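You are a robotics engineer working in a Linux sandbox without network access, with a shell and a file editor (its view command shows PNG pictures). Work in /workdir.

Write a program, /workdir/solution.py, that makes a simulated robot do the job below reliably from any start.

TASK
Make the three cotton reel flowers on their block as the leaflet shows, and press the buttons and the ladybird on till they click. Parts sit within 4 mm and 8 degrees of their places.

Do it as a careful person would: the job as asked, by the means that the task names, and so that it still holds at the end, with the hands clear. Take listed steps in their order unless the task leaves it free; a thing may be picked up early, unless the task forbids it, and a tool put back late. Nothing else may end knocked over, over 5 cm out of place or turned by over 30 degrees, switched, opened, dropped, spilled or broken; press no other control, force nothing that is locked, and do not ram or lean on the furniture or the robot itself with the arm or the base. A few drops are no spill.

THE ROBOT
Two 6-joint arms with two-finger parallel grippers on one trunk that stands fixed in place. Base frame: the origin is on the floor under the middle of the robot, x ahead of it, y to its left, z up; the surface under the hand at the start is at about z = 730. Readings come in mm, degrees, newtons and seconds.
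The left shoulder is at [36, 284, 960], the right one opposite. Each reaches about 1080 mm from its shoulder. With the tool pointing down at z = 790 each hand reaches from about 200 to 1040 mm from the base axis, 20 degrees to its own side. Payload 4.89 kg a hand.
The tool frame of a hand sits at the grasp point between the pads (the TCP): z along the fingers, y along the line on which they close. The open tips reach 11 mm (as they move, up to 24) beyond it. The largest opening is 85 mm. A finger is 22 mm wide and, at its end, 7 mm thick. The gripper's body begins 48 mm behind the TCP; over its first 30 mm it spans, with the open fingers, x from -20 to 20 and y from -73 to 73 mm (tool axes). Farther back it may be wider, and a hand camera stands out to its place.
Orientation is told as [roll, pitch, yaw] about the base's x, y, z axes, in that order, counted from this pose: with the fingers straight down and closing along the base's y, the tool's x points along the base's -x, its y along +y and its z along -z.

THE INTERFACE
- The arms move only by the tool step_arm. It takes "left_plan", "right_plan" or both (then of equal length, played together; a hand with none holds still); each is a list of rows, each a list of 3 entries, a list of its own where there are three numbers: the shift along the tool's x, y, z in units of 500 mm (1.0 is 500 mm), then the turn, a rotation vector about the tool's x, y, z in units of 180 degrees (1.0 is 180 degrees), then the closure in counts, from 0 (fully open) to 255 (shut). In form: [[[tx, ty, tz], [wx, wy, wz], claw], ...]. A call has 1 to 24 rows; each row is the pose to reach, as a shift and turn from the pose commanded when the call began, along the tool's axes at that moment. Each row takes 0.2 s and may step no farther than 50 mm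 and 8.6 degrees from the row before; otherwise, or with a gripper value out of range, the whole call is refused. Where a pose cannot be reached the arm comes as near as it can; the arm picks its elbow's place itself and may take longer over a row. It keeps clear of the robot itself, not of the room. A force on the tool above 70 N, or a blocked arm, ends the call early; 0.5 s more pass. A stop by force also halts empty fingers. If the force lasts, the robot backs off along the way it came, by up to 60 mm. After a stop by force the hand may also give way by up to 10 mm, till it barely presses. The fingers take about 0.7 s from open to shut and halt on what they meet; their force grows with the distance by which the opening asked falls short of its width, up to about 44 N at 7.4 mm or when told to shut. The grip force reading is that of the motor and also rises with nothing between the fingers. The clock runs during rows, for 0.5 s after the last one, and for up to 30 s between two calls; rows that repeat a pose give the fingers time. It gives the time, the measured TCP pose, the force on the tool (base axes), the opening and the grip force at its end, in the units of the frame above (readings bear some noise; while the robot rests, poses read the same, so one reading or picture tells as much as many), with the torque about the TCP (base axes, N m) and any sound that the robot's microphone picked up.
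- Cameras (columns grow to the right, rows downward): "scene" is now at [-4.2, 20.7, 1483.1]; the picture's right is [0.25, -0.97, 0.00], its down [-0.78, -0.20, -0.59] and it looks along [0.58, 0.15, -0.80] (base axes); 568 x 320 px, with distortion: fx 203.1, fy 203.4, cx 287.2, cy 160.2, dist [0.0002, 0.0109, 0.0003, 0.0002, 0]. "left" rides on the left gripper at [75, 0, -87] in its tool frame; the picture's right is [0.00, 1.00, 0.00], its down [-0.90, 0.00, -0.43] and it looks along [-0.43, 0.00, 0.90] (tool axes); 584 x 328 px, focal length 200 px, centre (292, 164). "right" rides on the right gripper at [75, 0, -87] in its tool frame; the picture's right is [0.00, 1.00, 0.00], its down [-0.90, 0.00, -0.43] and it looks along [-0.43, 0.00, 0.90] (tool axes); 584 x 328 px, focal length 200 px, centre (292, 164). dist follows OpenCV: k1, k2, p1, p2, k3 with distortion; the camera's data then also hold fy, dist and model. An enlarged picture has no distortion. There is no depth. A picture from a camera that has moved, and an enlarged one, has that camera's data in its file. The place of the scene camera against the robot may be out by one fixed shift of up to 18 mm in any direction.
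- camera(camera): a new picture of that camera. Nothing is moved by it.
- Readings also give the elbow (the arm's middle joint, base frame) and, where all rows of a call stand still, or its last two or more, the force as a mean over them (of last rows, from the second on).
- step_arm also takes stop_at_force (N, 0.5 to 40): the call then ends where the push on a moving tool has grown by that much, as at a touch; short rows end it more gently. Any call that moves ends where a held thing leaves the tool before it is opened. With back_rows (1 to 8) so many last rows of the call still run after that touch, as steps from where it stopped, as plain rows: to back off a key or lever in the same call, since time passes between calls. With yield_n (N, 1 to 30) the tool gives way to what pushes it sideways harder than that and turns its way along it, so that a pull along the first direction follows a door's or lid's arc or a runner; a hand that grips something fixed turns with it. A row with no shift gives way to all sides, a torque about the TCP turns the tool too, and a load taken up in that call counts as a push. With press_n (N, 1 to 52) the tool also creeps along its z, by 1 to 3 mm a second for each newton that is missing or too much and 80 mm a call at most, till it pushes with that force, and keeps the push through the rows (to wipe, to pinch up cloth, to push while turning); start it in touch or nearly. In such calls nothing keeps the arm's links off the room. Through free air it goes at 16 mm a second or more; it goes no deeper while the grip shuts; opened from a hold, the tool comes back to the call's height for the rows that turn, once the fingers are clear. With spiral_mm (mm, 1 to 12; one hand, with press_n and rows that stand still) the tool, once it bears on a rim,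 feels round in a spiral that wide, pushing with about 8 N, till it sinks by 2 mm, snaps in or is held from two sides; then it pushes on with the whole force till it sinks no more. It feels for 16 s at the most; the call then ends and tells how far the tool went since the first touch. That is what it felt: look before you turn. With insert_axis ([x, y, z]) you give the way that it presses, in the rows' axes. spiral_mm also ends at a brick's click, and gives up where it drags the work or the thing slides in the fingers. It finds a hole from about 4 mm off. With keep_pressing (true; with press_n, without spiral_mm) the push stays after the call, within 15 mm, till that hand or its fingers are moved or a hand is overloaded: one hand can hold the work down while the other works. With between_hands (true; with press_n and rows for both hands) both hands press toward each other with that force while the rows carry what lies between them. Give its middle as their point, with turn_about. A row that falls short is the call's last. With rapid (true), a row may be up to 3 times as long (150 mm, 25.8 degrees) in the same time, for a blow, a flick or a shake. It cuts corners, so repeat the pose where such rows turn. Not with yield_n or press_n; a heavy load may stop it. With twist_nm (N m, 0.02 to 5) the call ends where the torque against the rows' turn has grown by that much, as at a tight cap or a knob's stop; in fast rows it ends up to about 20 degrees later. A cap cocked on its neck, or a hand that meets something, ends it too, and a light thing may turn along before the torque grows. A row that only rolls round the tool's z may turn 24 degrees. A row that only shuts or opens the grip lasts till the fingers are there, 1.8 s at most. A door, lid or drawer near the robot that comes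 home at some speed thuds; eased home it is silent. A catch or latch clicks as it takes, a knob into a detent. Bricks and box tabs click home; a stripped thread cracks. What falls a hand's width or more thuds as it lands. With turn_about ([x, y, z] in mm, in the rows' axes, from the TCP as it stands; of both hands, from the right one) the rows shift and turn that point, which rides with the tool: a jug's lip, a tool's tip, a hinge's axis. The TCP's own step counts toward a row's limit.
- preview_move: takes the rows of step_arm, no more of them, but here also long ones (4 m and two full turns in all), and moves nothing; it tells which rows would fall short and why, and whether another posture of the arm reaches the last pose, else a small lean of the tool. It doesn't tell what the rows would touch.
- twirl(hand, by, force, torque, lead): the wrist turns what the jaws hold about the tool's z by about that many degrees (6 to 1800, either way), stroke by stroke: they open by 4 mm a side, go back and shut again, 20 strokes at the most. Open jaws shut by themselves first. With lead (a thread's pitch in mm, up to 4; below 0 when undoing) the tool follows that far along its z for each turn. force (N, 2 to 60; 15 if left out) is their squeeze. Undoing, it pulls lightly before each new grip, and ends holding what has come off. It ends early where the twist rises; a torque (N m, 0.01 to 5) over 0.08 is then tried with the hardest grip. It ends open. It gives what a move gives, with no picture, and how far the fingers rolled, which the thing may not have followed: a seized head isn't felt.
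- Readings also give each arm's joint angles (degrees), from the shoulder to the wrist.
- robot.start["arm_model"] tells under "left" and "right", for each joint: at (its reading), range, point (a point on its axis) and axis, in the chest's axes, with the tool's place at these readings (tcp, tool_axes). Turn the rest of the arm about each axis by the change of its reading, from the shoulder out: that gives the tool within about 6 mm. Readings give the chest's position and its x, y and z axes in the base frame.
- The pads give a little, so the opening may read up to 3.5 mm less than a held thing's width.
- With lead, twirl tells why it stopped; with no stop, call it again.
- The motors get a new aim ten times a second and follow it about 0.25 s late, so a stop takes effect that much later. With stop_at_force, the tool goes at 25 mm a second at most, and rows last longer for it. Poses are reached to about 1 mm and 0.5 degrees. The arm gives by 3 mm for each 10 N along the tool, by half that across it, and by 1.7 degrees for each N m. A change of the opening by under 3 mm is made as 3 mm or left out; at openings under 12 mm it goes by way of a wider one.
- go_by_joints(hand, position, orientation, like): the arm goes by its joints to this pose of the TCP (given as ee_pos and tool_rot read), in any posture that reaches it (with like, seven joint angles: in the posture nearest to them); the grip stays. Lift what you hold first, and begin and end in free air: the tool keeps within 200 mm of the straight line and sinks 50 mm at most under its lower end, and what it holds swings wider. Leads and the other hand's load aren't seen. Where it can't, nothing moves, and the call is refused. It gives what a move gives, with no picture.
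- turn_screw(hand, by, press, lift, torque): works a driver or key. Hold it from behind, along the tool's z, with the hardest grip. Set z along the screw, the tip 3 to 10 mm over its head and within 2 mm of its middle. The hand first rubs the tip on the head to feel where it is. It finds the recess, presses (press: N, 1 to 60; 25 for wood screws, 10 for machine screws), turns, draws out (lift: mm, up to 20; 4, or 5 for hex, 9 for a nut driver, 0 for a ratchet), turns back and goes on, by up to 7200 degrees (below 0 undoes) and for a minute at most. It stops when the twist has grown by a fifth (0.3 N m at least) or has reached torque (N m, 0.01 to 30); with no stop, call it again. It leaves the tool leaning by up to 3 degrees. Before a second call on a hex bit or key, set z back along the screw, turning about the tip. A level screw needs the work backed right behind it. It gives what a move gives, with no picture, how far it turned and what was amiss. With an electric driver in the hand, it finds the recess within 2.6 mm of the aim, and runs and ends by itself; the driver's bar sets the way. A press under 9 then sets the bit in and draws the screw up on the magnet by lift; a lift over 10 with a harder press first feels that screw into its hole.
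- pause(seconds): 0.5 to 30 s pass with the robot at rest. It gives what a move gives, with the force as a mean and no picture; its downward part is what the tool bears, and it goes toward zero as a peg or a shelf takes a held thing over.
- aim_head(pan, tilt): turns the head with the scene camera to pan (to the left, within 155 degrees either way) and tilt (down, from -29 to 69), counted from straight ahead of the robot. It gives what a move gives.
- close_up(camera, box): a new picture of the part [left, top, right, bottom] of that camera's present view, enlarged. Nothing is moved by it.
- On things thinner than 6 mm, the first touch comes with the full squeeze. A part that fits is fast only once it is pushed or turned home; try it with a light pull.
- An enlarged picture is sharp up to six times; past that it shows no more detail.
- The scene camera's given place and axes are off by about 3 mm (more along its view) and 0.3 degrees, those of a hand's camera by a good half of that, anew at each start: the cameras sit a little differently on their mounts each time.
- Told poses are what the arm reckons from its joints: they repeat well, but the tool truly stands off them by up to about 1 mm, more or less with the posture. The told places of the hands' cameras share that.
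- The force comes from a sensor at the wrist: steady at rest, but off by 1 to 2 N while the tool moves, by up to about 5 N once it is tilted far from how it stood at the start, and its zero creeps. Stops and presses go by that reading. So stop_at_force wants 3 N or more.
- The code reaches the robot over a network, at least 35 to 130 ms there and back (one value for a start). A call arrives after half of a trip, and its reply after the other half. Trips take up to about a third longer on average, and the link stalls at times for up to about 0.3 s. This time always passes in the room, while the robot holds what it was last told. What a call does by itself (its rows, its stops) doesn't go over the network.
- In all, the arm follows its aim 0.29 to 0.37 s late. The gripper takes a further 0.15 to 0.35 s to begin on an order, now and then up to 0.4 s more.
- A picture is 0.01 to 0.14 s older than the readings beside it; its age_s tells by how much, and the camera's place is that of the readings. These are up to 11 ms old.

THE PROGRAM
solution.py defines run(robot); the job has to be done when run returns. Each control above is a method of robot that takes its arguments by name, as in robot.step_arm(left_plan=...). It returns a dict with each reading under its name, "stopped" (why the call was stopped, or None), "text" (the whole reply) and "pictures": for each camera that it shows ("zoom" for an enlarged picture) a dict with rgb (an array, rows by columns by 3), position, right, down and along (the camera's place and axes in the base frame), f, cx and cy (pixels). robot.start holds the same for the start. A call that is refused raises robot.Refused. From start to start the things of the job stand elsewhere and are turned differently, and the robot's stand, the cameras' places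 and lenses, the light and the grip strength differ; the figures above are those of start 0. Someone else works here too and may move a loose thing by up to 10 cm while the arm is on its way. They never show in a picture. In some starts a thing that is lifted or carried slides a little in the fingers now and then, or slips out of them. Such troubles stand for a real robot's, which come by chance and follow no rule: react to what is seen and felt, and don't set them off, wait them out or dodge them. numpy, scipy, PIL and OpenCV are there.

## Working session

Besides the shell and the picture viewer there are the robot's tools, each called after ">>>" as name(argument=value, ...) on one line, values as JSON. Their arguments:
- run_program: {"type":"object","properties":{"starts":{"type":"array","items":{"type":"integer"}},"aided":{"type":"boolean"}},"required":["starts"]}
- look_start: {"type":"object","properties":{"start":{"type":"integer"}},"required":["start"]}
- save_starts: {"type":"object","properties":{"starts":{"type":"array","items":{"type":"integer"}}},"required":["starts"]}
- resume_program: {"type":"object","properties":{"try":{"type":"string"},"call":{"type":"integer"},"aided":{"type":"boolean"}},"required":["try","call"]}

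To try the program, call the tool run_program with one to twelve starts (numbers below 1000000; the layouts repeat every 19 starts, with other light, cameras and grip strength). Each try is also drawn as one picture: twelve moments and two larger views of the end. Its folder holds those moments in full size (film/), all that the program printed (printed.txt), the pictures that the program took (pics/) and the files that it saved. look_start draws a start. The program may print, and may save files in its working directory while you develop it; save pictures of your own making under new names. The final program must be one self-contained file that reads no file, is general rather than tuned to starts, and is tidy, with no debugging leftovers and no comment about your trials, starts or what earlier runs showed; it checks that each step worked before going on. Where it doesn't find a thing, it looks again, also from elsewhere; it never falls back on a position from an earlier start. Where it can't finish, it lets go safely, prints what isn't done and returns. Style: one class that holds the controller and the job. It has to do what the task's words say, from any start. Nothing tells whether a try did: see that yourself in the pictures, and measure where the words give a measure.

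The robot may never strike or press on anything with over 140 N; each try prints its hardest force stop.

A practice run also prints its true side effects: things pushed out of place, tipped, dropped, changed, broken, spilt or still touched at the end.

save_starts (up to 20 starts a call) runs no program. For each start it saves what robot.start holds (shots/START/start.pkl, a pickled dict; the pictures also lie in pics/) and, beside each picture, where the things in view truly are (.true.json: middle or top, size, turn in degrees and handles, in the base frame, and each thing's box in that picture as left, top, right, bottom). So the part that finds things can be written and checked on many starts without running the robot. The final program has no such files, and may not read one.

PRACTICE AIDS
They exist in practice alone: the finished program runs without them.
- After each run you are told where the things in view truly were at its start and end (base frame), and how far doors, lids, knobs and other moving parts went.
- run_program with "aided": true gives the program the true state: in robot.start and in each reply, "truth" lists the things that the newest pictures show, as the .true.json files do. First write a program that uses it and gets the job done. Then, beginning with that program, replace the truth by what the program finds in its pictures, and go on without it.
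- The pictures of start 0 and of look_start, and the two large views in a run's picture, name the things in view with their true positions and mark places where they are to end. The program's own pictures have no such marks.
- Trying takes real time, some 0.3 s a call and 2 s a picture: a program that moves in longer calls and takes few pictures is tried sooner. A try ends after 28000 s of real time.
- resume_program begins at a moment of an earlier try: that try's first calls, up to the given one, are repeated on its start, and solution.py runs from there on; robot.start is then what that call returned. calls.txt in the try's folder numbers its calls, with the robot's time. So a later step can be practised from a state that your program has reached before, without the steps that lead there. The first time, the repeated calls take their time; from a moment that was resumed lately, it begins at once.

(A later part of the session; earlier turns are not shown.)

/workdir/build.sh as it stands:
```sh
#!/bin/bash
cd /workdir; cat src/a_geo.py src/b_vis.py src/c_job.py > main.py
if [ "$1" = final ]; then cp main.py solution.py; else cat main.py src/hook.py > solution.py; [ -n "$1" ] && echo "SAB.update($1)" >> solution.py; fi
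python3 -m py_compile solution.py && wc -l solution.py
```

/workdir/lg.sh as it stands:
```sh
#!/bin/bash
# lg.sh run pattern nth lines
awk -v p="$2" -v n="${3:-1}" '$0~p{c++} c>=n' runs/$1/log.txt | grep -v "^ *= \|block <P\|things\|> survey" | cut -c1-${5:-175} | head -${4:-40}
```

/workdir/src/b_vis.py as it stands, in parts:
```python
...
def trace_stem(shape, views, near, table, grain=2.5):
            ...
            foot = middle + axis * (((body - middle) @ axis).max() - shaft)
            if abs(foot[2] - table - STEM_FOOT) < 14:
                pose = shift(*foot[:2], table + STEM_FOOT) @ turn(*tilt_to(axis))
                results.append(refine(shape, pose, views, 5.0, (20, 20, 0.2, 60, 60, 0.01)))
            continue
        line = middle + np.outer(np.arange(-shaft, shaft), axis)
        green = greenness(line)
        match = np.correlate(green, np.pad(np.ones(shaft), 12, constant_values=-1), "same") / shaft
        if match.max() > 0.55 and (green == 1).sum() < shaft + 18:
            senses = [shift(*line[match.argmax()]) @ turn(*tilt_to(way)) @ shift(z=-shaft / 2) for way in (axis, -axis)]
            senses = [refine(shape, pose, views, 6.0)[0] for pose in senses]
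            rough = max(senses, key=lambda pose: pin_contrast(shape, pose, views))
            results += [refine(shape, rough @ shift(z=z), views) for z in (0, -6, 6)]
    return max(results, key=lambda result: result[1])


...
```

```bash
cd /workdir && sed -i 's/(green == 1).sum() < shaft + 18/(green > 0.5).sum() < shaft + 20/' src/b_vis.py && ./build.sh && timeout 570 python3 t_ex.py stem 025_start0 025_start1 025_start13 025_start17 025_start15 025_start18 025_start14 024_start7 030_start6 2>&1 | grep -v "tilt 0\.[0-9]/0\|tilt 1\.[0-9]/[01]" | cut -c1-130 | head -50
```

```text
1782 solution.py
start0 long stem q 0.91 [-0.2  0.2 -0.5] tilt 90.0/90 pin 0.49 other 0.07
start0 medium stem q 0.58 [ 0.  -0.2 -0.5] tilt 90.0/90 pin 0.89 other 0.10
start1 short stem q 0.83 [ 1.  -0.6  0.3] tilt 90.0/90 pin 0.62 other 0.02
start1 long stem q 0.58 [ 0.2 -1.2 -0.1] tilt 94.1/94 pin 0.57 other 0.16
start13 short stem q 0.76 [-0.3 -0.8  0.1] tilt 90.3/90 pin 0.48 other 0.07
start13 short stem q 0.66 [ 0.1 -0.   0.2] tilt 90.2/90 pin 0.40 other 0.07
start17 short stem q 0.79 [-0.3  0.4 -1.4] tilt 89.7/90 pin 0.27 other 0.07
start17 medium stem q 0.84 [-0.2  1.  -0.1] tilt 90.0/90 pin 1.41 other 0.03
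start15 short stem q 0.79 [-0.2  1.  -0.3] tilt 90.0/90 pin 0.45 other 0.11
start18 short stem q 0.58 [ 1.3 -0.3 -0.7] tilt 95.1/95 pin 0.45 other 0.06
start14 short stem q 0.77 [-0.4 -2.8  0.4] tilt 90.0/90 pin 0.39 other 0.05
start14 long stem q 0.94 [ 0.6 -0.2 -0.7] tilt 84.5/85 pin 1.14 other 0.06
start7 long stem q 0.78 [-0.7 -0.2  0. ] tilt 90.2/90 pin 0.82 other 0.03
024_start7 long stem [113, 114, 115] False 0.0
start7 long stem q 0.81 [-0.6 -0.3 -0.4] tilt 90.4/90 pin 0.94 other 0.02
start7 long stem q 0.67 [-0.2 -0.5 -0.7] tilt 90.2/90 pin 0.82 other 0.02
030_start6 short stem [24, 25, 26] False 0.0
030_start6 short stem [35, 36, 37] False 0.0
030_start6 short stem [42, 43, 44] False 0.0
030_start6 short stem [60, 61, 62] False 0.0
start6 short stem q 0.60 [ 22.9 -12.   -0. ] tilt 90.1/90 pin 2.10 other 0.04
030_start6 short stem [126, 127, 128] False 0.0
start6 short stem q 0.73 [-1.6 -0.   0.2] tilt 89.9/90 pin 0.73 other 0.06
030_start6 long stem [184, 185, 186] False 0.0
030_start6 long stem [229, 230, 231] False 0.0
```

>>> run_program(starts=[38,39,44,52,53,55,56,45,51,40,41,42], aided=true)

```text
start 38: the program ran to its end; ended at 1195 s after 855 calls; force stops 0; side effects: none; picture: runs/031_start38/film.png
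truly, at the start (base frame, mm): flower block middle [452.0, 192.0, 751.0], turned 37.0 degrees; short green stem middle [585.0, 422.0, 801.0], turned 90.0 degrees; pink cotton reel middle [385.0, 597.0, 754.0], turned 36.0 degrees; pink tin flower middle [688.0, -98.0, 736.0], turned -139.0 degrees; long green stem middle [585.0, 538.0, 828.0], turned 90.0 degrees; purple cotton reel middle [362.0, 501.0, 758.0], turned -24.0 degrees; purple tin flower middle [432.0, -168.0, 744.0], turned -97.0 degrees; medium green stem middle [585.0, 480.0, 814.0], turned 90.0 degrees; orange cotton reel middle [521.0, 444.0, 758.0], turned 92.0 degrees; orange tin flower middle [551.0, -23.0, 744.0], turned -15.0 degrees; yellow button middle [373.0, 15.0, 743.0], turned -180.0 degrees; yellow button middle [689.0, -195.0, 735.0], turned 102.0 degrees; yellow button middle [584.0, -195.0, 735.0], turned 44.0 degrees; wooden ladybird middle [474.0, 15.0, 745.0], turned 38.0 degrees; flower leaflet middle [726.0, 200.0, 863.0], turned -90.0 degrees; petal board middle [490.0, -80.0, 734.0], turned -90.0 degrees
truly, at the end (base frame, mm): flower block middle [484.0, 247.0, 751.0], turned 36.0 degrees; pink cotton reel middle [418.0, 198.0, 786.0], turned 69.0 degrees; pink tin flower middle [418.0, 198.0, 843.0], turned -86.0 degrees; long green stem middle [484.0, 247.0, 826.0], turned 36.0 degrees; purple cotton reel middle [485.0, 247.0, 786.0], turned -91.0 degrees; purple tin flower middle [484.0, 247.0, 898.0], turned -53.0 degrees; medium green stem middle [551.0, 296.0, 812.0], turned 52.0 degrees; orange cotton reel middle [551.0, 296.0, 786.0], turned 71.0 degrees; orange tin flower middle [552.0, 296.0, 870.0], turned -14.0 degrees; yellow button middle [551.0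, 296.0, 882.0], turned 155.0 degrees; yellow button middle [485.0, 247.0, 910.0], turned 148.0 degrees; yellow button middle [419.0, 199.0, 855.0], turned 2.0 degrees; wooden ladybird middle [532.0, 251.0, 774.0], turned 36.0 degrees
All three flowers and the ladybird are in place.

start 39: the program ran to its end; ended at 963 s after 695 calls; force stops 0; side effects: none; picture: runs/031_start39/film.png
truly, at the start (base frame, mm): flower block middle [465.0, 153.0, 751.0], turned -98.0 degrees; short green stem middle [570.0, 366.0, 801.0], turned 91.0 degrees; pink cotton reel middle [518.0, 442.0, 758.0], turned 85.0 degrees; pink tin flower middle [635.0, -229.0, 742.0], turned -8.0 degrees; long green stem middle [568.0, 482.0, 828.0], turned 91.0 degrees; purple cotton reel middle [505.0, 493.0, 758.0], turned 77.0 degrees; purple tin flower middle [507.0, -244.0, 742.0], turned -148.0 degrees; medium green stem middle [569.0, 424.0, 814.0], turned 91.0 degrees; orange cotton reel middle [354.0, 391.0, 758.0], turned -158.0 degrees; orange tin flower middle [563.0, -53.0, 744.0], turned -110.0 degrees; yellow button middle [367.0, -73.0, 743.0], turned 59.0 degrees; yellow button middle [611.0, -115.0, 743.0], turned -97.0 degrees; yellow button middle [560.0, -123.0, 743.0], turned -130.0 degrees; wooden ladybird middle [432.0, -32.0, 743.0], turned 61.0 degrees; flower leaflet middle [717.0, 147.0, 863.0], turned -89.0 degrees; petal board middle [487.0, -138.0, 734.0], turned -89.0 degrees
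truly, at the end (base frame, mm): flower block middle [465.0, 153.0, 751.0], turned -98.0 degrees; short green stem middle [476.0, 234.0, 799.0], turned 52.0 degrees; pink cotton reel middle [523.0, 447.0, 758.0], turned 81.0 degrees; pink tin flower middle [635.0, -229.0, 742.0], turned -8.0 degrees; long green stem middle [465.0, 153.0, 826.0], turned 24.0 degrees; purple cotton reel middle [508.0, 492.0, 758.0], turned 76.0 degrees; purple tin flower middle [507.0, -244.0, 742.0], turned -148.0 degrees; medium green stem middle [453.0, 71.0, 813.0], turned -131.0 degrees; orange cotton reel middle [356.0, 392.0, 758.0], turned -158.0 degrees; orange tin flower middle [563.0, -53.0, 744.0], turned -110.0 degrees; yellow button middle [367.0, -73.0, 743.0], turned 59.0 degrees; yellow button middle [611.0, -115.0, 743.0], turned -97.0 degrees; yellow button middle [560.0, -123.0, 743.0], turned -130.0 degrees; wooden ladybird middle [434.0, 116.0, 774.0], turned -101.0 degrees
medium stem: it slipped out of the fingers
pink reel: it slipped out of the fingers
pink reel: the fingers met something on their way down
pink reel: no hand can take it
pink reel: no hand can take it
pink reel: no hand can take it
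pink reel: no hand can take it
pink reel: no hand can take it
pink reel: no hand can take it
pink reel: no hand can take it
pink reel: no hand can take it
pink reel: no hand can take it
pink reel: no hand can take it
Not done: pink reel, purple reel, orange reel, pink flower, purple flower, orange flower, button on the pink flower, button on the purple flower, button on the orange flower

start 44: the program ran to its end; ended at 1153 s after 909 calls; force stops 0; side effects: none; picture: runs/031_start44/film.png
truly, at the start (base frame, mm): flower block middle [472.0, 66.0, 751.0], turned -95.0 degrees; short green stem middle [585.0, 272.0, 801.0], turned 90.0 degrees; pink cotton reel middle [490.0, 388.0, 758.0], turned 48.0 degrees; pink tin flower middle [633.0, -281.0, 743.0], turned 125.0 degrees; long green stem middle [585.0, 388.0, 828.0], turned 90.0 degrees; purple cotton reel middle [394.0, 407.0, 758.0], turned 3.0 degrees; purple tin flower middle [366.0, -237.0, 744.0], turned -125.0 degrees; medium green stem middle [585.0, 330.0, 814.0], turned 90.0 degrees; orange cotton reel middle [493.0, 318.0, 758.0], turned -97.0 degrees; orange tin flower middle [575.0, -181.0, 744.0], turned 90.0 degrees; yellow button middle [387.0, -145.0, 743.0], turned -63.0 degrees; yellow button middle [444.0, -201.0, 743.0], turned -106.0 degrees; yellow button middle [459.0, -349.0, 735.0], turned -95.0 degrees; wooden ladybird middle [553.0, -120.0, 742.0], turned 32.0 degrees; flower leaflet middle [726.0, 50.0, 863.0], turned -90.0 degrees; stem board middle [490.0, 330.0, 747.0], turned -90.0 degrees
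truly, at the end (base frame, mm): flower block middle [472.0, 66.0, 751.0], turned -95.0 degrees; short green stem middle [480.0, 148.0, 799.0], turned 70.0 degrees; pink cotton reel middle [480.0, 148.0, 786.0], turned 89.0 degrees; pink tin flower middle [633.0, -281.0, 743.0], turned 125.0 degrees; long green stem middle [471.0, 66.0, 826.0], turned 54.0 degrees; purple cotton reel middle [471.0, 66.0, 786.0], turned -168.0 degrees; purple tin flower middle [366.0, -237.0, 744.0], turned -125.0 degrees; medium green stem middle [464.0, -16.0, 812.0], turned 40.0 degrees; orange cotton reel middle [463.0, -15.0, 786.0], turned -106.0 degrees; orange tin flower middle [575.0, -181.0, 744.0], turned 90.0 degrees; yellow button middle [387.0, -145.0, 743.0], turned -63.0 degrees; yellow button middle [444.0, -201.0, 743.0], turned -106.0 degrees; yellow button middle [459.0, -349.0, 735.0], turned -95.0 degrees; wooden ladybird middle [442.0, 28.0, 774.0], turned -96.0 degrees
pink flower: no hand can take it
pink flower: no hand can take it
pink flower: no hand can take it
pink flower: no hand can take it
pink flower: no hand can take it
pink flower: no hand can take it
pink flower: no hand can take it
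pink flower: no hand can take it
pink flower: no hand can take it
pink flower: no hand can take it
pink flower: no hand can take it
pink flower: no hand can take it
Not done: pink flower, purple flower, orange flower, button on the pink flower, button on the purple flower, button on the orange flower

start 52: the program ran to its end; ended at 1272 s after 885 calls; force stops 0; side effects: none; picture: runs/031_start52/film.png
truly, at the start (base frame, mm): flower block middle [406.0, 176.0, 751.0], turned -160.0 degrees; short green stem middle [534.0, 372.0, 801.0], turned 90.0 degrees; pink cotton reel middle [374.0, 505.0, 758.0], turned 24.0 degrees; pink tin flower middle [589.0, -157.0, 741.0], turned -127.0 degrees; long green stem middle [535.0, 488.0, 828.0], turned 90.0 degrees; purple cotton reel middle [329.0, 368.0, 758.0], turned 147.0 degrees; purple tin flower middle [478.0, -194.0, 744.0], turned -163.0 degrees; medium green stem middle [535.0, 430.0, 814.0], turned 90.0 degrees; orange cotton reel middle [309.0, 497.0, 758.0], turned -35.0 degrees; orange tin flower middle [469.0, -18.0, 740.0], turned -152.0 degrees; yellow button middle [286.0, -162.0, 741.0], turned 101.0 degrees; yellow button middle [392.0, -248.0, 735.0], turned -40.0 degrees; yellow button middle [311.0, -248.0, 735.0], turned -32.0 degrees; wooden ladybird middle [542.0, -45.0, 745.0], turned 3.0 degrees; flower leaflet middle [676.0, 150.0, 863.0], turned -90.0 degrees; stem board middle [440.0, 430.0, 747.0], turned -90.0 degrees
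truly, at the end (base frame, mm): flower block middle [406.0, 176.0, 751.0], turned -160.0 degrees; short green stem middle [484.0, 204.0, 799.0], turned 35.0 degrees; pink cotton reel middle [484.0, 204.0, 786.0], turned -34.0 degrees; pink tin flower middle [484.0, 204.0, 843.0], turned -100.0 degrees; long green stem middle [406.0, 176.0, 826.0], turned 65.0 degrees; purple cotton reel middle [406.0, 176.0, 786.0], turned 88.0 degrees; purple tin flower middle [407.0, 176.0, 898.0], turned -115.0 degrees; medium green stem middle [329.0, 149.0, 812.0], turned 64.0 degrees; orange cotton reel middle [329.0, 149.0, 786.0], turned -108.0 degrees; orange tin flower middle [328.0, 150.0, 870.0], turned 148.0 degrees; yellow button middle [329.0, 149.0, 882.0], turned 103.0 degrees; yellow button middle [484.0, 204.0, 855.0], turned -85.0 degrees; yellow button middle [407.0, 176.0, 910.0], turned 46.0 degrees; wooden ladybird middle [359.0, 186.0, 774.0], turned -161.0 degrees
All three flowers and the ladybird are in place.

start 53: the program ran to its end; ended at 1146 s after 862 calls; force stops 0; side effects: none; picture: runs/031_start53/film.png
truly, at the start (base frame, mm): flower block middle [459.0, 133.0, 751.0], turned 42.0 degrees; short green stem middle [569.0, 321.0, 801.0], turned 91.0 degrees; pink cotton reel middle [507.0, 332.0, 758.0], turned 146.0 degrees; pink tin flower middle [563.0, -202.0, 744.0], turned -96.0 degrees; long green stem middle [568.0, 437.0, 828.0], turned 91.0 degrees; purple cotton reel middle [485.0, 435.0, 758.0], turned 87.0 degrees; purple tin flower middle [520.0, -293.0, 741.0], turned 97.0 degrees; medium green stem middle [569.0, 379.0, 814.0], turned 91.0 degrees; orange cotton reel middle [437.0,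 371.0, 758.0], turned -59.0 degrees; orange tin flower middle [335.0, -246.0, 741.0], turned 171.0 degrees; yellow button middle [484.0, -93.0, 743.0], turned -86.0 degrees; yellow button middle [411.0, -259.0, 743.0], turned 77.0 degrees; yellow button middle [641.0, -190.0, 735.0], turned -162.0 degrees; wooden ladybird middle [414.0, -104.0, 745.0], turned -18.0 degrees; flower leaflet middle [714.0, 101.0, 863.0], turned -89.0 degrees; petal board middle [483.0, -183.0, 734.0], turned -89.0 degrees
truly, at the end (base frame, mm): flower block middle [459.0, 134.0, 751.0], turned 42.0 degrees; short green stem middle [398.0, 79.0, 799.0], turned 11.0 degrees; pink cotton reel middle [398.0, 79.0, 786.0], turned 87.0 degrees; pink tin flower middle [398.0, 79.0, 843.0], turned -79.0 degrees; long green stem middle [460.0, 134.0, 826.0], turned 44.0 degrees; purple cotton reel middle [459.0, 133.0, 786.0], turned 47.0 degrees; purple tin flower middle [460.0, 133.0, 898.0], turned -138.0 degrees; medium green stem middle [521.0, 188.0, 812.0], turned 41.0 degrees; orange cotton reel middle [521.0, 188.0, 786.0], turned -42.0 degrees; orange tin flower middle [520.0, 189.0, 870.0], turned 145.0 degrees; yellow button middle [398.0, 79.0, 855.0], turned -60.0 degrees; yellow button middle [460.0, 134.0, 910.0], turned 117.0 degrees; yellow button middle [521.0, 188.0, 882.0], turned -125.0 degrees; wooden ladybird middle [507.0, 142.0, 774.0], turned 41.0 degrees
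All three flowers and the ladybird are in place.

start 55: the program ran to its end; ended at 1197 s after 873 calls; force stops 0; side effects: none; picture: runs/031_start55/film.png
truly, at the start (base frame, mm): flower block middle [560.0, 201.0, 751.0], turned -84.0 degrees; short green stem middle [685.0, 422.0, 801.0], turned 90.0 degrees; pink cotton reel middle [545.0, 411.0, 758.0], turned 7.0 degrees; pink tin flower middle [467.0, -189.0, 741.0], turned 175.0 degrees; long green stem middle [685.0, 538.0, 828.0], turned 90.0 degrees; purple cotton reel middle [627.0, 572.0, 758.0], turned -146.0 degrees; purple tin flower middle [607.0, -146.0, 744.0], turned -103.0 degrees; medium green stem middle [685.0, 480.0, 814.0], turned 90.0 degrees; orange cotton reel middle [520.0, 526.0, 758.0], turned -154.0 degrees; orange tin flower middle [590.0, -8.0, 744.0], turned 16.0 degrees; yellow button middle [453.0, 26.0, 740.0], turned -57.0 degrees; yellow button middle [557.0, -72.0, 743.0], turned 100.0 degrees; yellow button middle [720.0, -192.0, 735.0], turned -39.0 degrees; wooden ladybird middle [503.0, 27.0, 742.0], turned 150.0 degrees; flower leaflet middle [826.0, 200.0, 863.0], turned -90.0 degrees; petal board middle [590.0, -80.0, 734.0], turned -90.0 degrees
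truly, at the end (base frame, mm): flower block middle [560.0, 201.0, 751.0], turned -84.0 degrees; short green stem middle [552.0, 283.0, 799.0], turned 36.0 degrees; pink cotton reel middle [552.0, 283.0, 786.0], turned 6.0 degrees; pink tin flower middle [552.0, 284.0, 843.0], turned 156.0 degrees; long green stem middle [560.0, 202.0, 826.0], turned 35.0 degrees; purple cotton reel middle [560.0, 202.0, 786.0], turned -92.0 degrees; purple tin flower middle [561.0, 202.0, 898.0], turned -84.0 degrees; medium green stem middle [568.0, 120.0, 812.0], turned 65.0 degrees; orange cotton reel middle [568.0, 121.0, 786.0], turned 155.0 degrees; orange tin flower middle [569.0, 121.0, 870.0], turned 18.0 degrees; yellow button middle [552.0, 284.0, 855.0], turned -107.0 degrees; yellow button middle [561.0, 202.0, 910.0], turned 127.0 degrees; yellow button middle [568.0, 120.0, 882.0], turned 69.0 degrees; wooden ladybird middle [539.0, 158.0, 774.0], turned -85.0 degrees
All three flowers and the ladybird are in place.

start 56: the program ran to its end; ended at 1150 s after 868 calls; force stops 0; side effects: none; picture: runs/031_start56/film.png
truly, at the start (base frame, mm): flower block middle [436.0, 71.0, 751.0], turned 47.0 degrees; short green stem middle [535.0, 272.0, 801.0], turned 90.0 degrees; pink cotton reel middle [385.0, 343.0, 758.0], turned -166.0 degrees; pink tin flower middle [468.0, -299.0, 744.0], turned 98.0 degrees; long green stem middle [535.0, 388.0, 828.0], turned 90.0 degrees; purple cotton reel middle [307.0, 287.0, 758.0], turned -113.0 degrees; purple tin flower middle [631.0, -220.0, 736.0], turned 28.0 degrees; medium green stem middle [535.0, 330.0, 814.0], turned 90.0 degrees; orange cotton reel middle [329.0, 475.0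, 750.0], turned 118.0 degrees; orange tin flower middle [525.0, -181.0, 744.0], turned 90.0 degrees; yellow button middle [385.0, -116.0, 735.0], turned 4.0 degrees; yellow button middle [541.0, -327.0, 743.0], turned -81.0 degrees; yellow button middle [310.0, -287.0, 743.0], turned 125.0 degrees; wooden ladybird middle [348.0, -188.0, 745.0], turned 17.0 degrees; flower leaflet middle [676.0, 50.0, 863.0], turned -90.0 degrees; petal board middle [440.0, -230.0, 734.0], turned -90.0 degrees
truly, at the end (base frame, mm): flower block middle [436.0, 71.0, 751.0], turned 47.0 degrees; short green stem middle [380.0, 11.0, 799.0], turned 59.0 degrees; pink cotton reel middle [380.0, 11.0, 786.0], turned 148.0 degrees; pink tin flower middle [380.0, 12.0, 843.0], turned 106.0 degrees; long green stem middle [436.0, 71.0, 826.0], turned 76.0 degrees; purple cotton reel middle [436.0, 70.0, 786.0], turned -145.0 degrees; purple tin flower middle [436.0, 71.0, 898.0], turned 136.0 degrees; medium green stem middle [492.0, 131.0, 812.0], turned 76.0 degrees; orange cotton reel middle [492.0, 130.0, 786.0], turned -162.0 degrees; orange tin flower middle [491.0, 132.0, 870.0], turned 98.0 degrees; yellow button middle [436.0, 71.0, 910.0], turned -44.0 degrees; yellow button middle [380.0, 12.0, 855.0], turned -37.0 degrees; yellow button middle [492.0, 131.0, 882.0], turned 172.0 degrees; wooden ladybird middle [482.0, 83.0, 774.0], turned 47.0 degrees
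pink flower: it has been moved
All three flowers and the ladybird are in place.

start 45: the program ran to its end; ended at 1155 s after 828 calls; force stops 0; side effects: none; picture: runs/031_start45/film.png
truly, at the start (base frame, mm): flower block middle [512.0, 250.0, 751.0], turned 172.0 degrees; short green stem middle [634.0, 372.0, 801.0], turned 90.0 degrees; pink cotton reel middle [579.0, 519.0, 758.0], turned 97.0 degrees; pink tin flower middle [713.0, -121.0, 736.0], turned -99.0 degrees; long green stem middle [635.0, 488.0, 828.0], turned 90.0 degrees; purple cotton reel middle [439.0, 478.0, 758.0], turned 101.0 degrees; purple tin flower middle [543.0, -233.0, 743.0], turned 140.0 degrees; medium green stem middle [635.0, 430.0, 814.0], turned 90.0 degrees; orange cotton reel middle [579.0, 361.0, 758.0], turned 7.0 degrees; orange tin flower middle [625.0, -81.0, 744.0], turned 90.0 degrees; yellow button middle [395.0, -135.0, 741.0], turned -129.0 degrees; yellow button middle [532.0, -114.0, 743.0], turned -75.0 degrees; yellow button middle [695.0, -199.0, 735.0], turned -29.0 degrees; wooden ladybird middle [424.0, -56.0, 745.0], turned -58.0 degrees; flower leaflet middle [776.0, 150.0, 863.0], turned -90.0 degrees; stem board middle [540.0, 430.0, 747.0], turned -90.0 degrees
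truly, at the end (base frame, mm): flower block middle [512.0, 250.0, 751.0], turned 171.0 degrees; short green stem middle [594.0, 238.0, 799.0], turned 37.0 degrees; pink cotton reel middle [594.0, 237.0, 786.0], turned -118.0 degrees; pink tin flower middle [593.0, 238.0, 843.0], turned -69.0 degrees; long green stem middle [513.0, 251.0, 826.0], turned 36.0 degrees; purple cotton reel middle [513.0, 251.0, 786.0], turned 163.0 degrees; purple tin flower middle [513.0, 251.0, 898.0], turned -99.0 degrees; medium green stem middle [432.0, 263.0, 812.0], turned 84.0 degrees; orange cotton reel middle [432.0, 263.0, 786.0], turned -25.0 degrees; orange tin flower middle [431.0, 264.0, 870.0], turned 119.0 degrees; yellow button middle [513.0, 251.0, 910.0], turned -88.0 degrees; yellow button middle [432.0, 263.0, 882.0], turned -39.0 degrees; yellow button middle [594.0, 238.0, 855.0], turned -9.0 degrees; wooden ladybird middle [476.0, 282.0, 774.0], turned 172.0 degrees
All three flowers and the ladybird are in place.

start 51: the program ran to its end; ended at 1220 s after 898 calls; force stops 0; side effects: none; picture: runs/031_start51/film.png
truly, at the start (base frame, mm): flower block middle [570.0, 75.0, 751.0], turned 45.0 degrees; short green stem middle [692.0, 270.0, 801.0], turned 90.0 degrees; pink cotton reel middle [617.0, 276.0, 758.0], turned -46.0 degrees; pink tin flower middle [785.0, -327.0, 736.0], turned -79.0 degrees; long green stem middle [693.0, 386.0, 828.0], turned 90.0 degrees; purple cotton reel middle [530.0, 378.0, 758.0], turned 104.0 degrees; purple tin flower middle [666.0, -215.0, 744.0], turned 39.0 degrees; medium green stem middle [692.0, 328.0, 814.0], turned 90.0 degrees; orange cotton reel middle [576.0, 445.0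, 750.0], turned 13.0 degrees; orange tin flower middle [532.0, -134.0, 744.0], turned 27.0 degrees; yellow button middle [603.0, -133.0, 743.0], turned -58.0 degrees; yellow button middle [742.0, -207.0, 740.0], turned -68.0 degrees; yellow button middle [487.0, -223.0, 743.0], turned 95.0 degrees; wooden ladybird middle [446.0, -159.0, 742.0], turned -140.0 degrees; petal board middle [595.0, -231.0, 734.0], turned -90.0 degrees; flower leaflet middle [832.0, 48.0, 863.0], turned -90.0 degrees
truly, at the end (base frame, mm): flower block middle [571.0, 73.0, 751.0], turned 45.0 degrees; short green stem middle [513.0, 15.0, 799.0], turned 15.0 degrees; pink cotton reel middle [513.0, 16.0, 786.0], turned 26.0 degrees; pink tin flower middle [513.0, 15.0, 843.0], turned -15.0 degrees; long green stem middle [571.0, 74.0, 826.0], turned 76.0 degrees; purple cotton reel middle [571.0, 73.0, 786.0], turned 88.0 degrees; purple tin flower middle [571.0, 75.0, 898.0], turned 45.0 degrees; medium green stem middle [629.0, 131.0, 812.0], turned 89.0 degrees; orange cotton reel middle [629.0, 131.0, 786.0], turned 139.0 degrees; orange tin flower middle [629.0, 132.0, 870.0], turned 45.0 degrees; yellow button middle [513.0, 15.0, 855.0], turned -36.0 degrees; yellow button middle [572.0, 75.0, 910.0], turned -69.0 degrees; yellow button middle [629.0, 132.0, 882.0], turned 122.0 degrees; wooden ladybird middle [618.0, 84.0, 774.0], turned 46.0 degrees
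All three flowers and the ladybird are in place.

start 40: the program ran to its end; ended at 1224 s after 871 calls; force stops 0; side effects: none; picture: runs/031_start40/film.png
truly, at the start (base frame, mm): flower block middle [508.0, 80.0, 751.0], turned 33.0 degrees; short green stem middle [635.0, 322.0, 801.0], turned 90.0 degrees; pink cotton reel middle [553.0, 401.0, 758.0], turned -46.0 degrees; pink tin flower middle [656.0, -293.0, 740.0], turned 178.0 degrees; long green stem middle [635.0, 438.0, 828.0], turned 90.0 degrees; purple cotton reel middle [561.0, 526.0, 750.0], turned 171.0 degrees; purple tin flower middle [507.0, -265.0, 744.0], turned 62.0 degrees; medium green stem middle [635.0, 380.0, 814.0], turned 90.0 degrees; orange cotton reel middle [530.0, 456.0, 758.0], turned 100.0 degrees; orange tin flower middle [625.0, -131.0, 744.0], turned 90.0 degrees; yellow button middle [385.0, -74.0, 735.0], turned -80.0 degrees; yellow button middle [470.0, -142.0, 743.0], turned -147.0 degrees; yellow button middle [721.0, -179.0, 735.0], turned -68.0 degrees; wooden ladybird middle [465.0, -75.0, 743.0], turned -169.0 degrees; flower leaflet middle [776.0, 100.0, 863.0], turned -90.0 degrees; petal board middle [540.0, -180.0, 734.0], turned -90.0 degrees
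truly, at the end (base frame, mm): flower block middle [508.0, 80.0, 751.0], turned 33.0 degrees; short green stem middle [439.0, 35.0, 799.0], turned 21.0 degrees; pink cotton reel middle [439.0, 35.0, 786.0], turned -25.0 degrees; pink tin flower middle [439.0, 35.0, 843.0], turned -27.0 degrees; long green stem middle [508.0, 80.0, 826.0], turned 33.0 degrees; purple cotton reel middle [508.0, 80.0, 786.0], turned 36.0 degrees; purple tin flower middle [508.0, 80.0, 898.0], turned 78.0 degrees; medium green stem middle [577.0, 126.0, 812.0], turned 75.0 degrees; orange cotton reel middle [577.0, 125.0, 786.0], turned 90.0 degrees; orange tin flower middle [576.0, 127.0, 870.0], turned 137.0 degrees; yellow button middle [439.0, 35.0, 855.0], turned -17.0 degrees; yellow button middle [577.0, 126.0, 882.0], turned -137.0 degrees; yellow button middle [508.0, 80.0, 910.0], turned -66.0 degrees; wooden ladybird middle [556.0, 81.0, 774.0], turned 34.0 degrees
All three flowers and the ladybird are in place.

start 41: the program ran to its end; ended at 1305 s after 907 calls; force stops 0; side effects: none; picture: runs/031_start41/film.png
truly, at the start (base frame, mm): flower block middle [556.0, 203.0, 751.0], turned 104.0 degrees; short green stem middle [635.0, 422.0, 801.0], turned 90.0 degrees; pink cotton reel middle [551.0, 616.0, 745.0], turned 168.0 degrees; pink tin flower middle [591.0, -184.0, 743.0], turned 5.0 degrees; long green stem middle [635.0, 538.0, 828.0], turned 90.0 degrees; purple cotton reel middle [407.0, 534.0, 758.0], turned 49.0 degrees; purple tin flower middle [449.0, -76.0, 744.0], turned 31.0 degrees; medium green stem middle [635.0, 480.0, 814.0], turned 90.0 degrees; orange cotton reel middle [462.0, 628.0, 750.0], turned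 -24.0 degrees; orange tin flower middle [561.0, -34.0, 744.0], turned -113.0 degrees; yellow button middle [451.0, 12.0, 743.0], turned -67.0 degrees; yellow button middle [633.0, -58.0, 743.0], turned -168.0 degrees; yellow button middle [424.0, -185.0, 741.0], turned 93.0 degrees; wooden ladybird middle [634.0, 27.0, 743.0], turned 85.0 degrees; flower leaflet middle [776.0, 200.0, 863.0], turned -90.0 degrees; petal board middle [540.0, -80.0, 734.0], turned -90.0 degrees
truly, at the end (base frame, mm): flower block middle [556.0, 203.0, 751.0], turned 104.0 degrees; short green stem middle [576.0, 123.0, 799.0], turned 29.0 degrees; pink cotton reel middle [577.0, 123.0, 786.0], turned 20.0 degrees; pink tin flower middle [577.0, 123.0, 843.0], turned 104.0 degrees; long green stem middle [557.0, 203.0, 826.0], turned 29.0 degrees; purple cotton reel middle [556.0, 203.0, 786.0], turned -62.0 degrees; purple tin flower middle [557.0, 203.0, 898.0], turned 59.0 degrees; medium green stem middle [536.0, 282.0, 812.0], turned 48.0 degrees; orange cotton reel middle [536.0, 282.0, 786.0], turned 106.0 degrees; orange tin flower middle [535.0, 281.0, 870.0], turned -153.0 degrees; yellow button middle [577.0, 123.0, 855.0], turned -101.0 degrees; yellow button middle [557.0, 203.0, 910.0], turned -147.0 degrees; yellow button middle [536.0, 282.0, 882.0], turned -167.0 degrees; wooden ladybird middle [570.0, 249.0, 774.0], turned 105.0 degrees
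button on the pink flower: it slipped out of the fingers
All three flowers and the ladybird are in place.

start 42: the program ran to its end; ended at 1327 s after 921 calls; force stops 0; side effects: none; picture: runs/031_start42/film.png
truly, at the start (base frame, mm): flower block middle [407.0, 110.0, 751.0], turned 130.0 degrees; short green stem middle [535.0, 322.0, 801.0], turned 90.0 degrees; pink cotton reel middle [426.0, 523.0, 750.0], turned 44.0 degrees; pink tin flower middle [588.0, -171.0, 742.0], turned -46.0 degrees; long green stem middle [535.0, 438.0, 828.0], turned 90.0 degrees; purple cotton reel middle [326.0, 497.0, 754.0], turned -55.0 degrees; purple tin flower middle [569.0, -276.0, 744.0], turned 63.0 degrees; medium green stem middle [535.0, 380.0, 814.0], turned 90.0 degrees; orange cotton reel middle [326.0, 435.0, 758.0], turned -119.0 degrees; orange tin flower middle [313.0, -107.0, 744.0], turned 51.0 degrees; yellow button middle [419.0, -75.0, 741.0], turned 168.0 degrees; yellow button middle [385.0, -165.0, 743.0], turned -80.0 degrees; yellow button middle [425.0, -294.0, 735.0], turned -90.0 degrees; wooden ladybird middle [470.0, -74.0, 743.0], turned -128.0 degrees; flower leaflet middle [676.0, 100.0, 863.0], turned -90.0 degrees; petal board middle [440.0, -180.0, 734.0], turned -90.0 degrees
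truly, at the end (base frame, mm): flower block middle [407.0, 110.0, 751.0], turned 130.0 degrees; short green stem middle [460.0, 47.0, 799.0], turned 10.0 degrees; pink cotton reel middle [460.0, 47.0, 786.0], turned 33.0 degrees; pink tin flower middle [460.0, 48.0, 843.0], turned 11.0 degrees; long green stem middle [407.0, 111.0, 826.0], turned 63.0 degrees; purple cotton reel middle [407.0, 110.0, 786.0], turned -4.0 degrees; purple tin flower middle [408.0, 111.0, 898.0], turned 85.0 degrees; medium green stem middle [355.0, 173.0, 812.0], turned 84.0 degrees; orange cotton reel middle [354.0, 173.0, 786.0], turned -97.0 degrees; orange tin flower middle [355.0, 174.0, 870.0], turned 78.0 degrees; yellow button middle [355.0, 173.0, 882.0], turned 122.0 degrees; yellow button middle [408.0, 111.0, 910.0], turned -62.0 degrees; yellow button middle [460.0, 47.0, 855.0], turned -13.0 degrees; wooden ladybird middle [400.0, 158.0, 774.0], turned 129.0 degrees
ladybird: the fingers met something on their way down
All three flowers and the ladybird are in place.
```

```bash
cd /workdir; ./lg.sh 031_start39 "> fit pink reel" 1 52 200; grep "things" runs/031_start39/log.txt | tail -1
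```

```text
> fit pink reel #376 right
  > locate pink reel #376 right
    > examine reel [514.4 438.1 752.4] #376 right
      - search reel (view view view) [514.4 438.1 752.4] = (<P [518.8 442.6 739. ] t0.1 y-8.8> 0.89)
      ~ refine reel [120, 121, 122] by [-0.  0. -0.] [ 0. -0.  1.] share 0.97 err [0.8 0.6 1. ] tilt 0.0/0 yaw 0.0
  > pick pink reel <T [517.2 430.5 775.5] t52.0 y-97.8> #394 left
    ~ refine reel [127] by [-0.  -0.3 -0. ] [-0.  0.  0.] share 0.99 err [0.8 0.3 0.9] tilt 0.0/0 yaw 0.0
    - feel <T [517.1 430.2 775.5] t52.0 y-97.7> = 0.75
    #402 {'stop_at_force': 15.0} [517.4, 430.2, 810.3] F [0.1, -1.7, -1.4] op 0.0 stopped in row 8 (left hand): the held thing left the tool; the commanded pose is now the  []
> recover #402 left
  - feel <T [517.4 430.2 850.4] t51.9 y-98.0> 5.00 10.00 = 0.24
    !! MOVED pink cotton reel [518. 442. 758.] [520. 448. 758.] 0
> fit pink reel #411 left
  > locate pink reel #411 left
    > examine reel [516.4 444.2 752.4] #411 left
      - search reel (view view view) [516.4 444.2 752.4] = (<P [520.5 448.3 738.9] t0.1 y2.7> 0.90)
      ~ refine reel [132, 133, 134] by [-0.  0.  0.] [-0.   0.   1.9] share 0.99 err [0.5 0.4 0.9] tilt 0.0/0 yaw 0.0
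  > pick pink reel <T [519.1 436.3 775.4] t52.0 y-96.6> #427 left
    ~ refine reel [139] by [-0.1 -0.4 -0. ] [ 0. -0.  0.] share 1.00 err [ 0.4 -0.1  0.9] tilt 0.0/0 yaw 0.0
    #433 {'stop_at_force': 5.0} [519.0, 435.5, 778.0] F [0.3, -1.4, 0.3] op 45.2 stopped in row 14 (left hand): the force on the tool changed by as much as was asked; the  []
    - feel <T [518.9 435.8 775.4] t52.0 y-96.6> = 2.61
> recover #433 left
  - feel <T [518.8 435.6 817.8] t51.9 y-96.9> 5.00 10.00 = 0.36
> fit pink reel #442 left
  > locate pink reel #442 left
    > examine reel [519.1 443.  752.4] #442 left
      - search reel (view view view) [519.1 443.  752.4] = (<P [523.3 447.5 738.8] t0.1 y-8.2> 0.85)
      ~ refine reel [144, 145, 146] by [ 0.  0. -0.] [-0.  -0.   0.1] share 0.93 err [0.3 0.5 0.8] tilt 0.0/0 yaw 0.0
  - rollings left pink reel <P [523.3 447.5 738.8] t0.0 y-8.1> = [0]
  - rollings right pink reel <P [523.3 447.5 738.8] t0.0 y-8.1> = [0]
> recover #458 left
  - feel <T [ 301.   289.9 1440.5] t0.2 y0.3> 5.00 10.00 = 0.67
> fit pink reel #467 left
  > locate pink reel #467 left
    > examine reel [519.1 443.  752.4] #467 left
      - search reel (view view view) [519.1 443.  752.4] = (<P [523.4 447.5 738.9] t0.1 y-8.7> 0.86)
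      ~ refine reel [155, 156, 157] by [-0. -0.  0.] [-0.  -0.   1.4] share 0.95 err [0.4 0.6 0.9] tilt 0.0/0 yaw 0.0
  - rollings left pink reel <P [523.4 447.6 738.9] t0.0 y-7.3> = [0]
  - rollings right pink reel <P [523.4 447.6 738.9] t0.0 y-7.3> = [0]
> recover #485 left
  - feel <T [ 301.1  287.1 1439.9] t0.4 y0.3> 5.00 10.00 = 0.49
> fit pink reel #494 left
  > locate pink reel #494 left
    > examine reel [519.1 443.1 752.4] #494 left
      - search reel (view view view) [519.1 443.1 752.4] = (<P [523.3 447.5 739.2] t0.1 y14.2> 0.88)
      ~ refine reel [166, 167, 168] by [-0. -0. -0.] [-0.   0.  -1.7] share 0.95 err [0.3 0.5 1.2] tilt 0.0/0 yaw 0.0
  - rollings left pink reel <P [523.3 447.5 739.2] t0.0 y12.5> = [0]
  - rollings right pink reel <P [523.3 447.5 739.2] t0.0 y12.5> = [0]
> recover #510 left
  - feel <T [ 300.5  290.2 1439.9] t0.0 y0.2> 5.00 10.00 = 0.44
> fit pink reel #519 left
  > locate pink reel #519 left
    things pu[505 488]727 pu[ 502 -241]1197 pi[ 628 -227]929 pi[519 443]723 or[560 -50]1310 or[352 387]509 ye[719 666]35183 ye[ 611 -115]483 ye[ 560 -123]435 ye[367 -73]389
```

```bash
cd /workdir && ./lg.sh 031_start44 "> fit pink flower" 1 16 200; grep "things\|block <P" runs/031_start44/log.txt | tail -2
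```

```text
> fit pink flower #475 left
  > locate pink flower #475 left
    > examine flower [ 629.8 -277.6  743.8] #475 left
      - search flower (view view view) [ 629.8 -277.6  743.8] = (<P [ 630.8 -280.6  736.8] t22.7 y7.4> 0.69)
  > pick pink flower <T [ 642.4 -280.4  764.5] t22.7 y0.8> #496 right
    NO ROUTE <T [ 656.  -280.2  796.8] t22.7 y0.8>
  > pick pink flower <T [ 642.4 -280.4  764.5] t22.7 y12.0> #497 right
    NO ROUTE <T [ 656.  -280.2  796.8] t22.7 y12.0>
  > pick pink flower <T [ 642.4 -280.4  764.5] t22.7 y-10.5> #498 right
    NO ROUTE <T [ 656.  -280.2  796.8] t22.7 y-10.5>
  > pick pink flower <T [ 642.4 -280.4  764.5] t22.7 y23.3> #499 right
    NO ROUTE <T [ 656.  -280.2  796.8] t22.7 y23.3>
  > pick pink flower <T [ 642.4 -280.4  764.5] t22.7 y0.8> #500 right
    NO ROUTE <T [ 656.  -280.2  796.8] t22.7 y0.8>
  > pick pink flower <T [ 642.4 -280.4  764.5] t22.7 y-10.5> #501 right
    NO ROUTE <T [ 656.  -280.2  796.8] t22.7 y-10.5>
    block <P [470.6  66.3 765.8] t0.0 y-95.1> leaflet <P [633.2  51.7 729.8] t0.0 y0.3> shift [-8.  -0.9 -7.8] table 729.8
    things pu[ 365 -235]1539 pi[ 630 -278]955 or[ 573 -179]1319 ye[716 569]34968 ye[ 457 -344]506 ye[ 445 -200]469 ye[ 388 -145]446
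```

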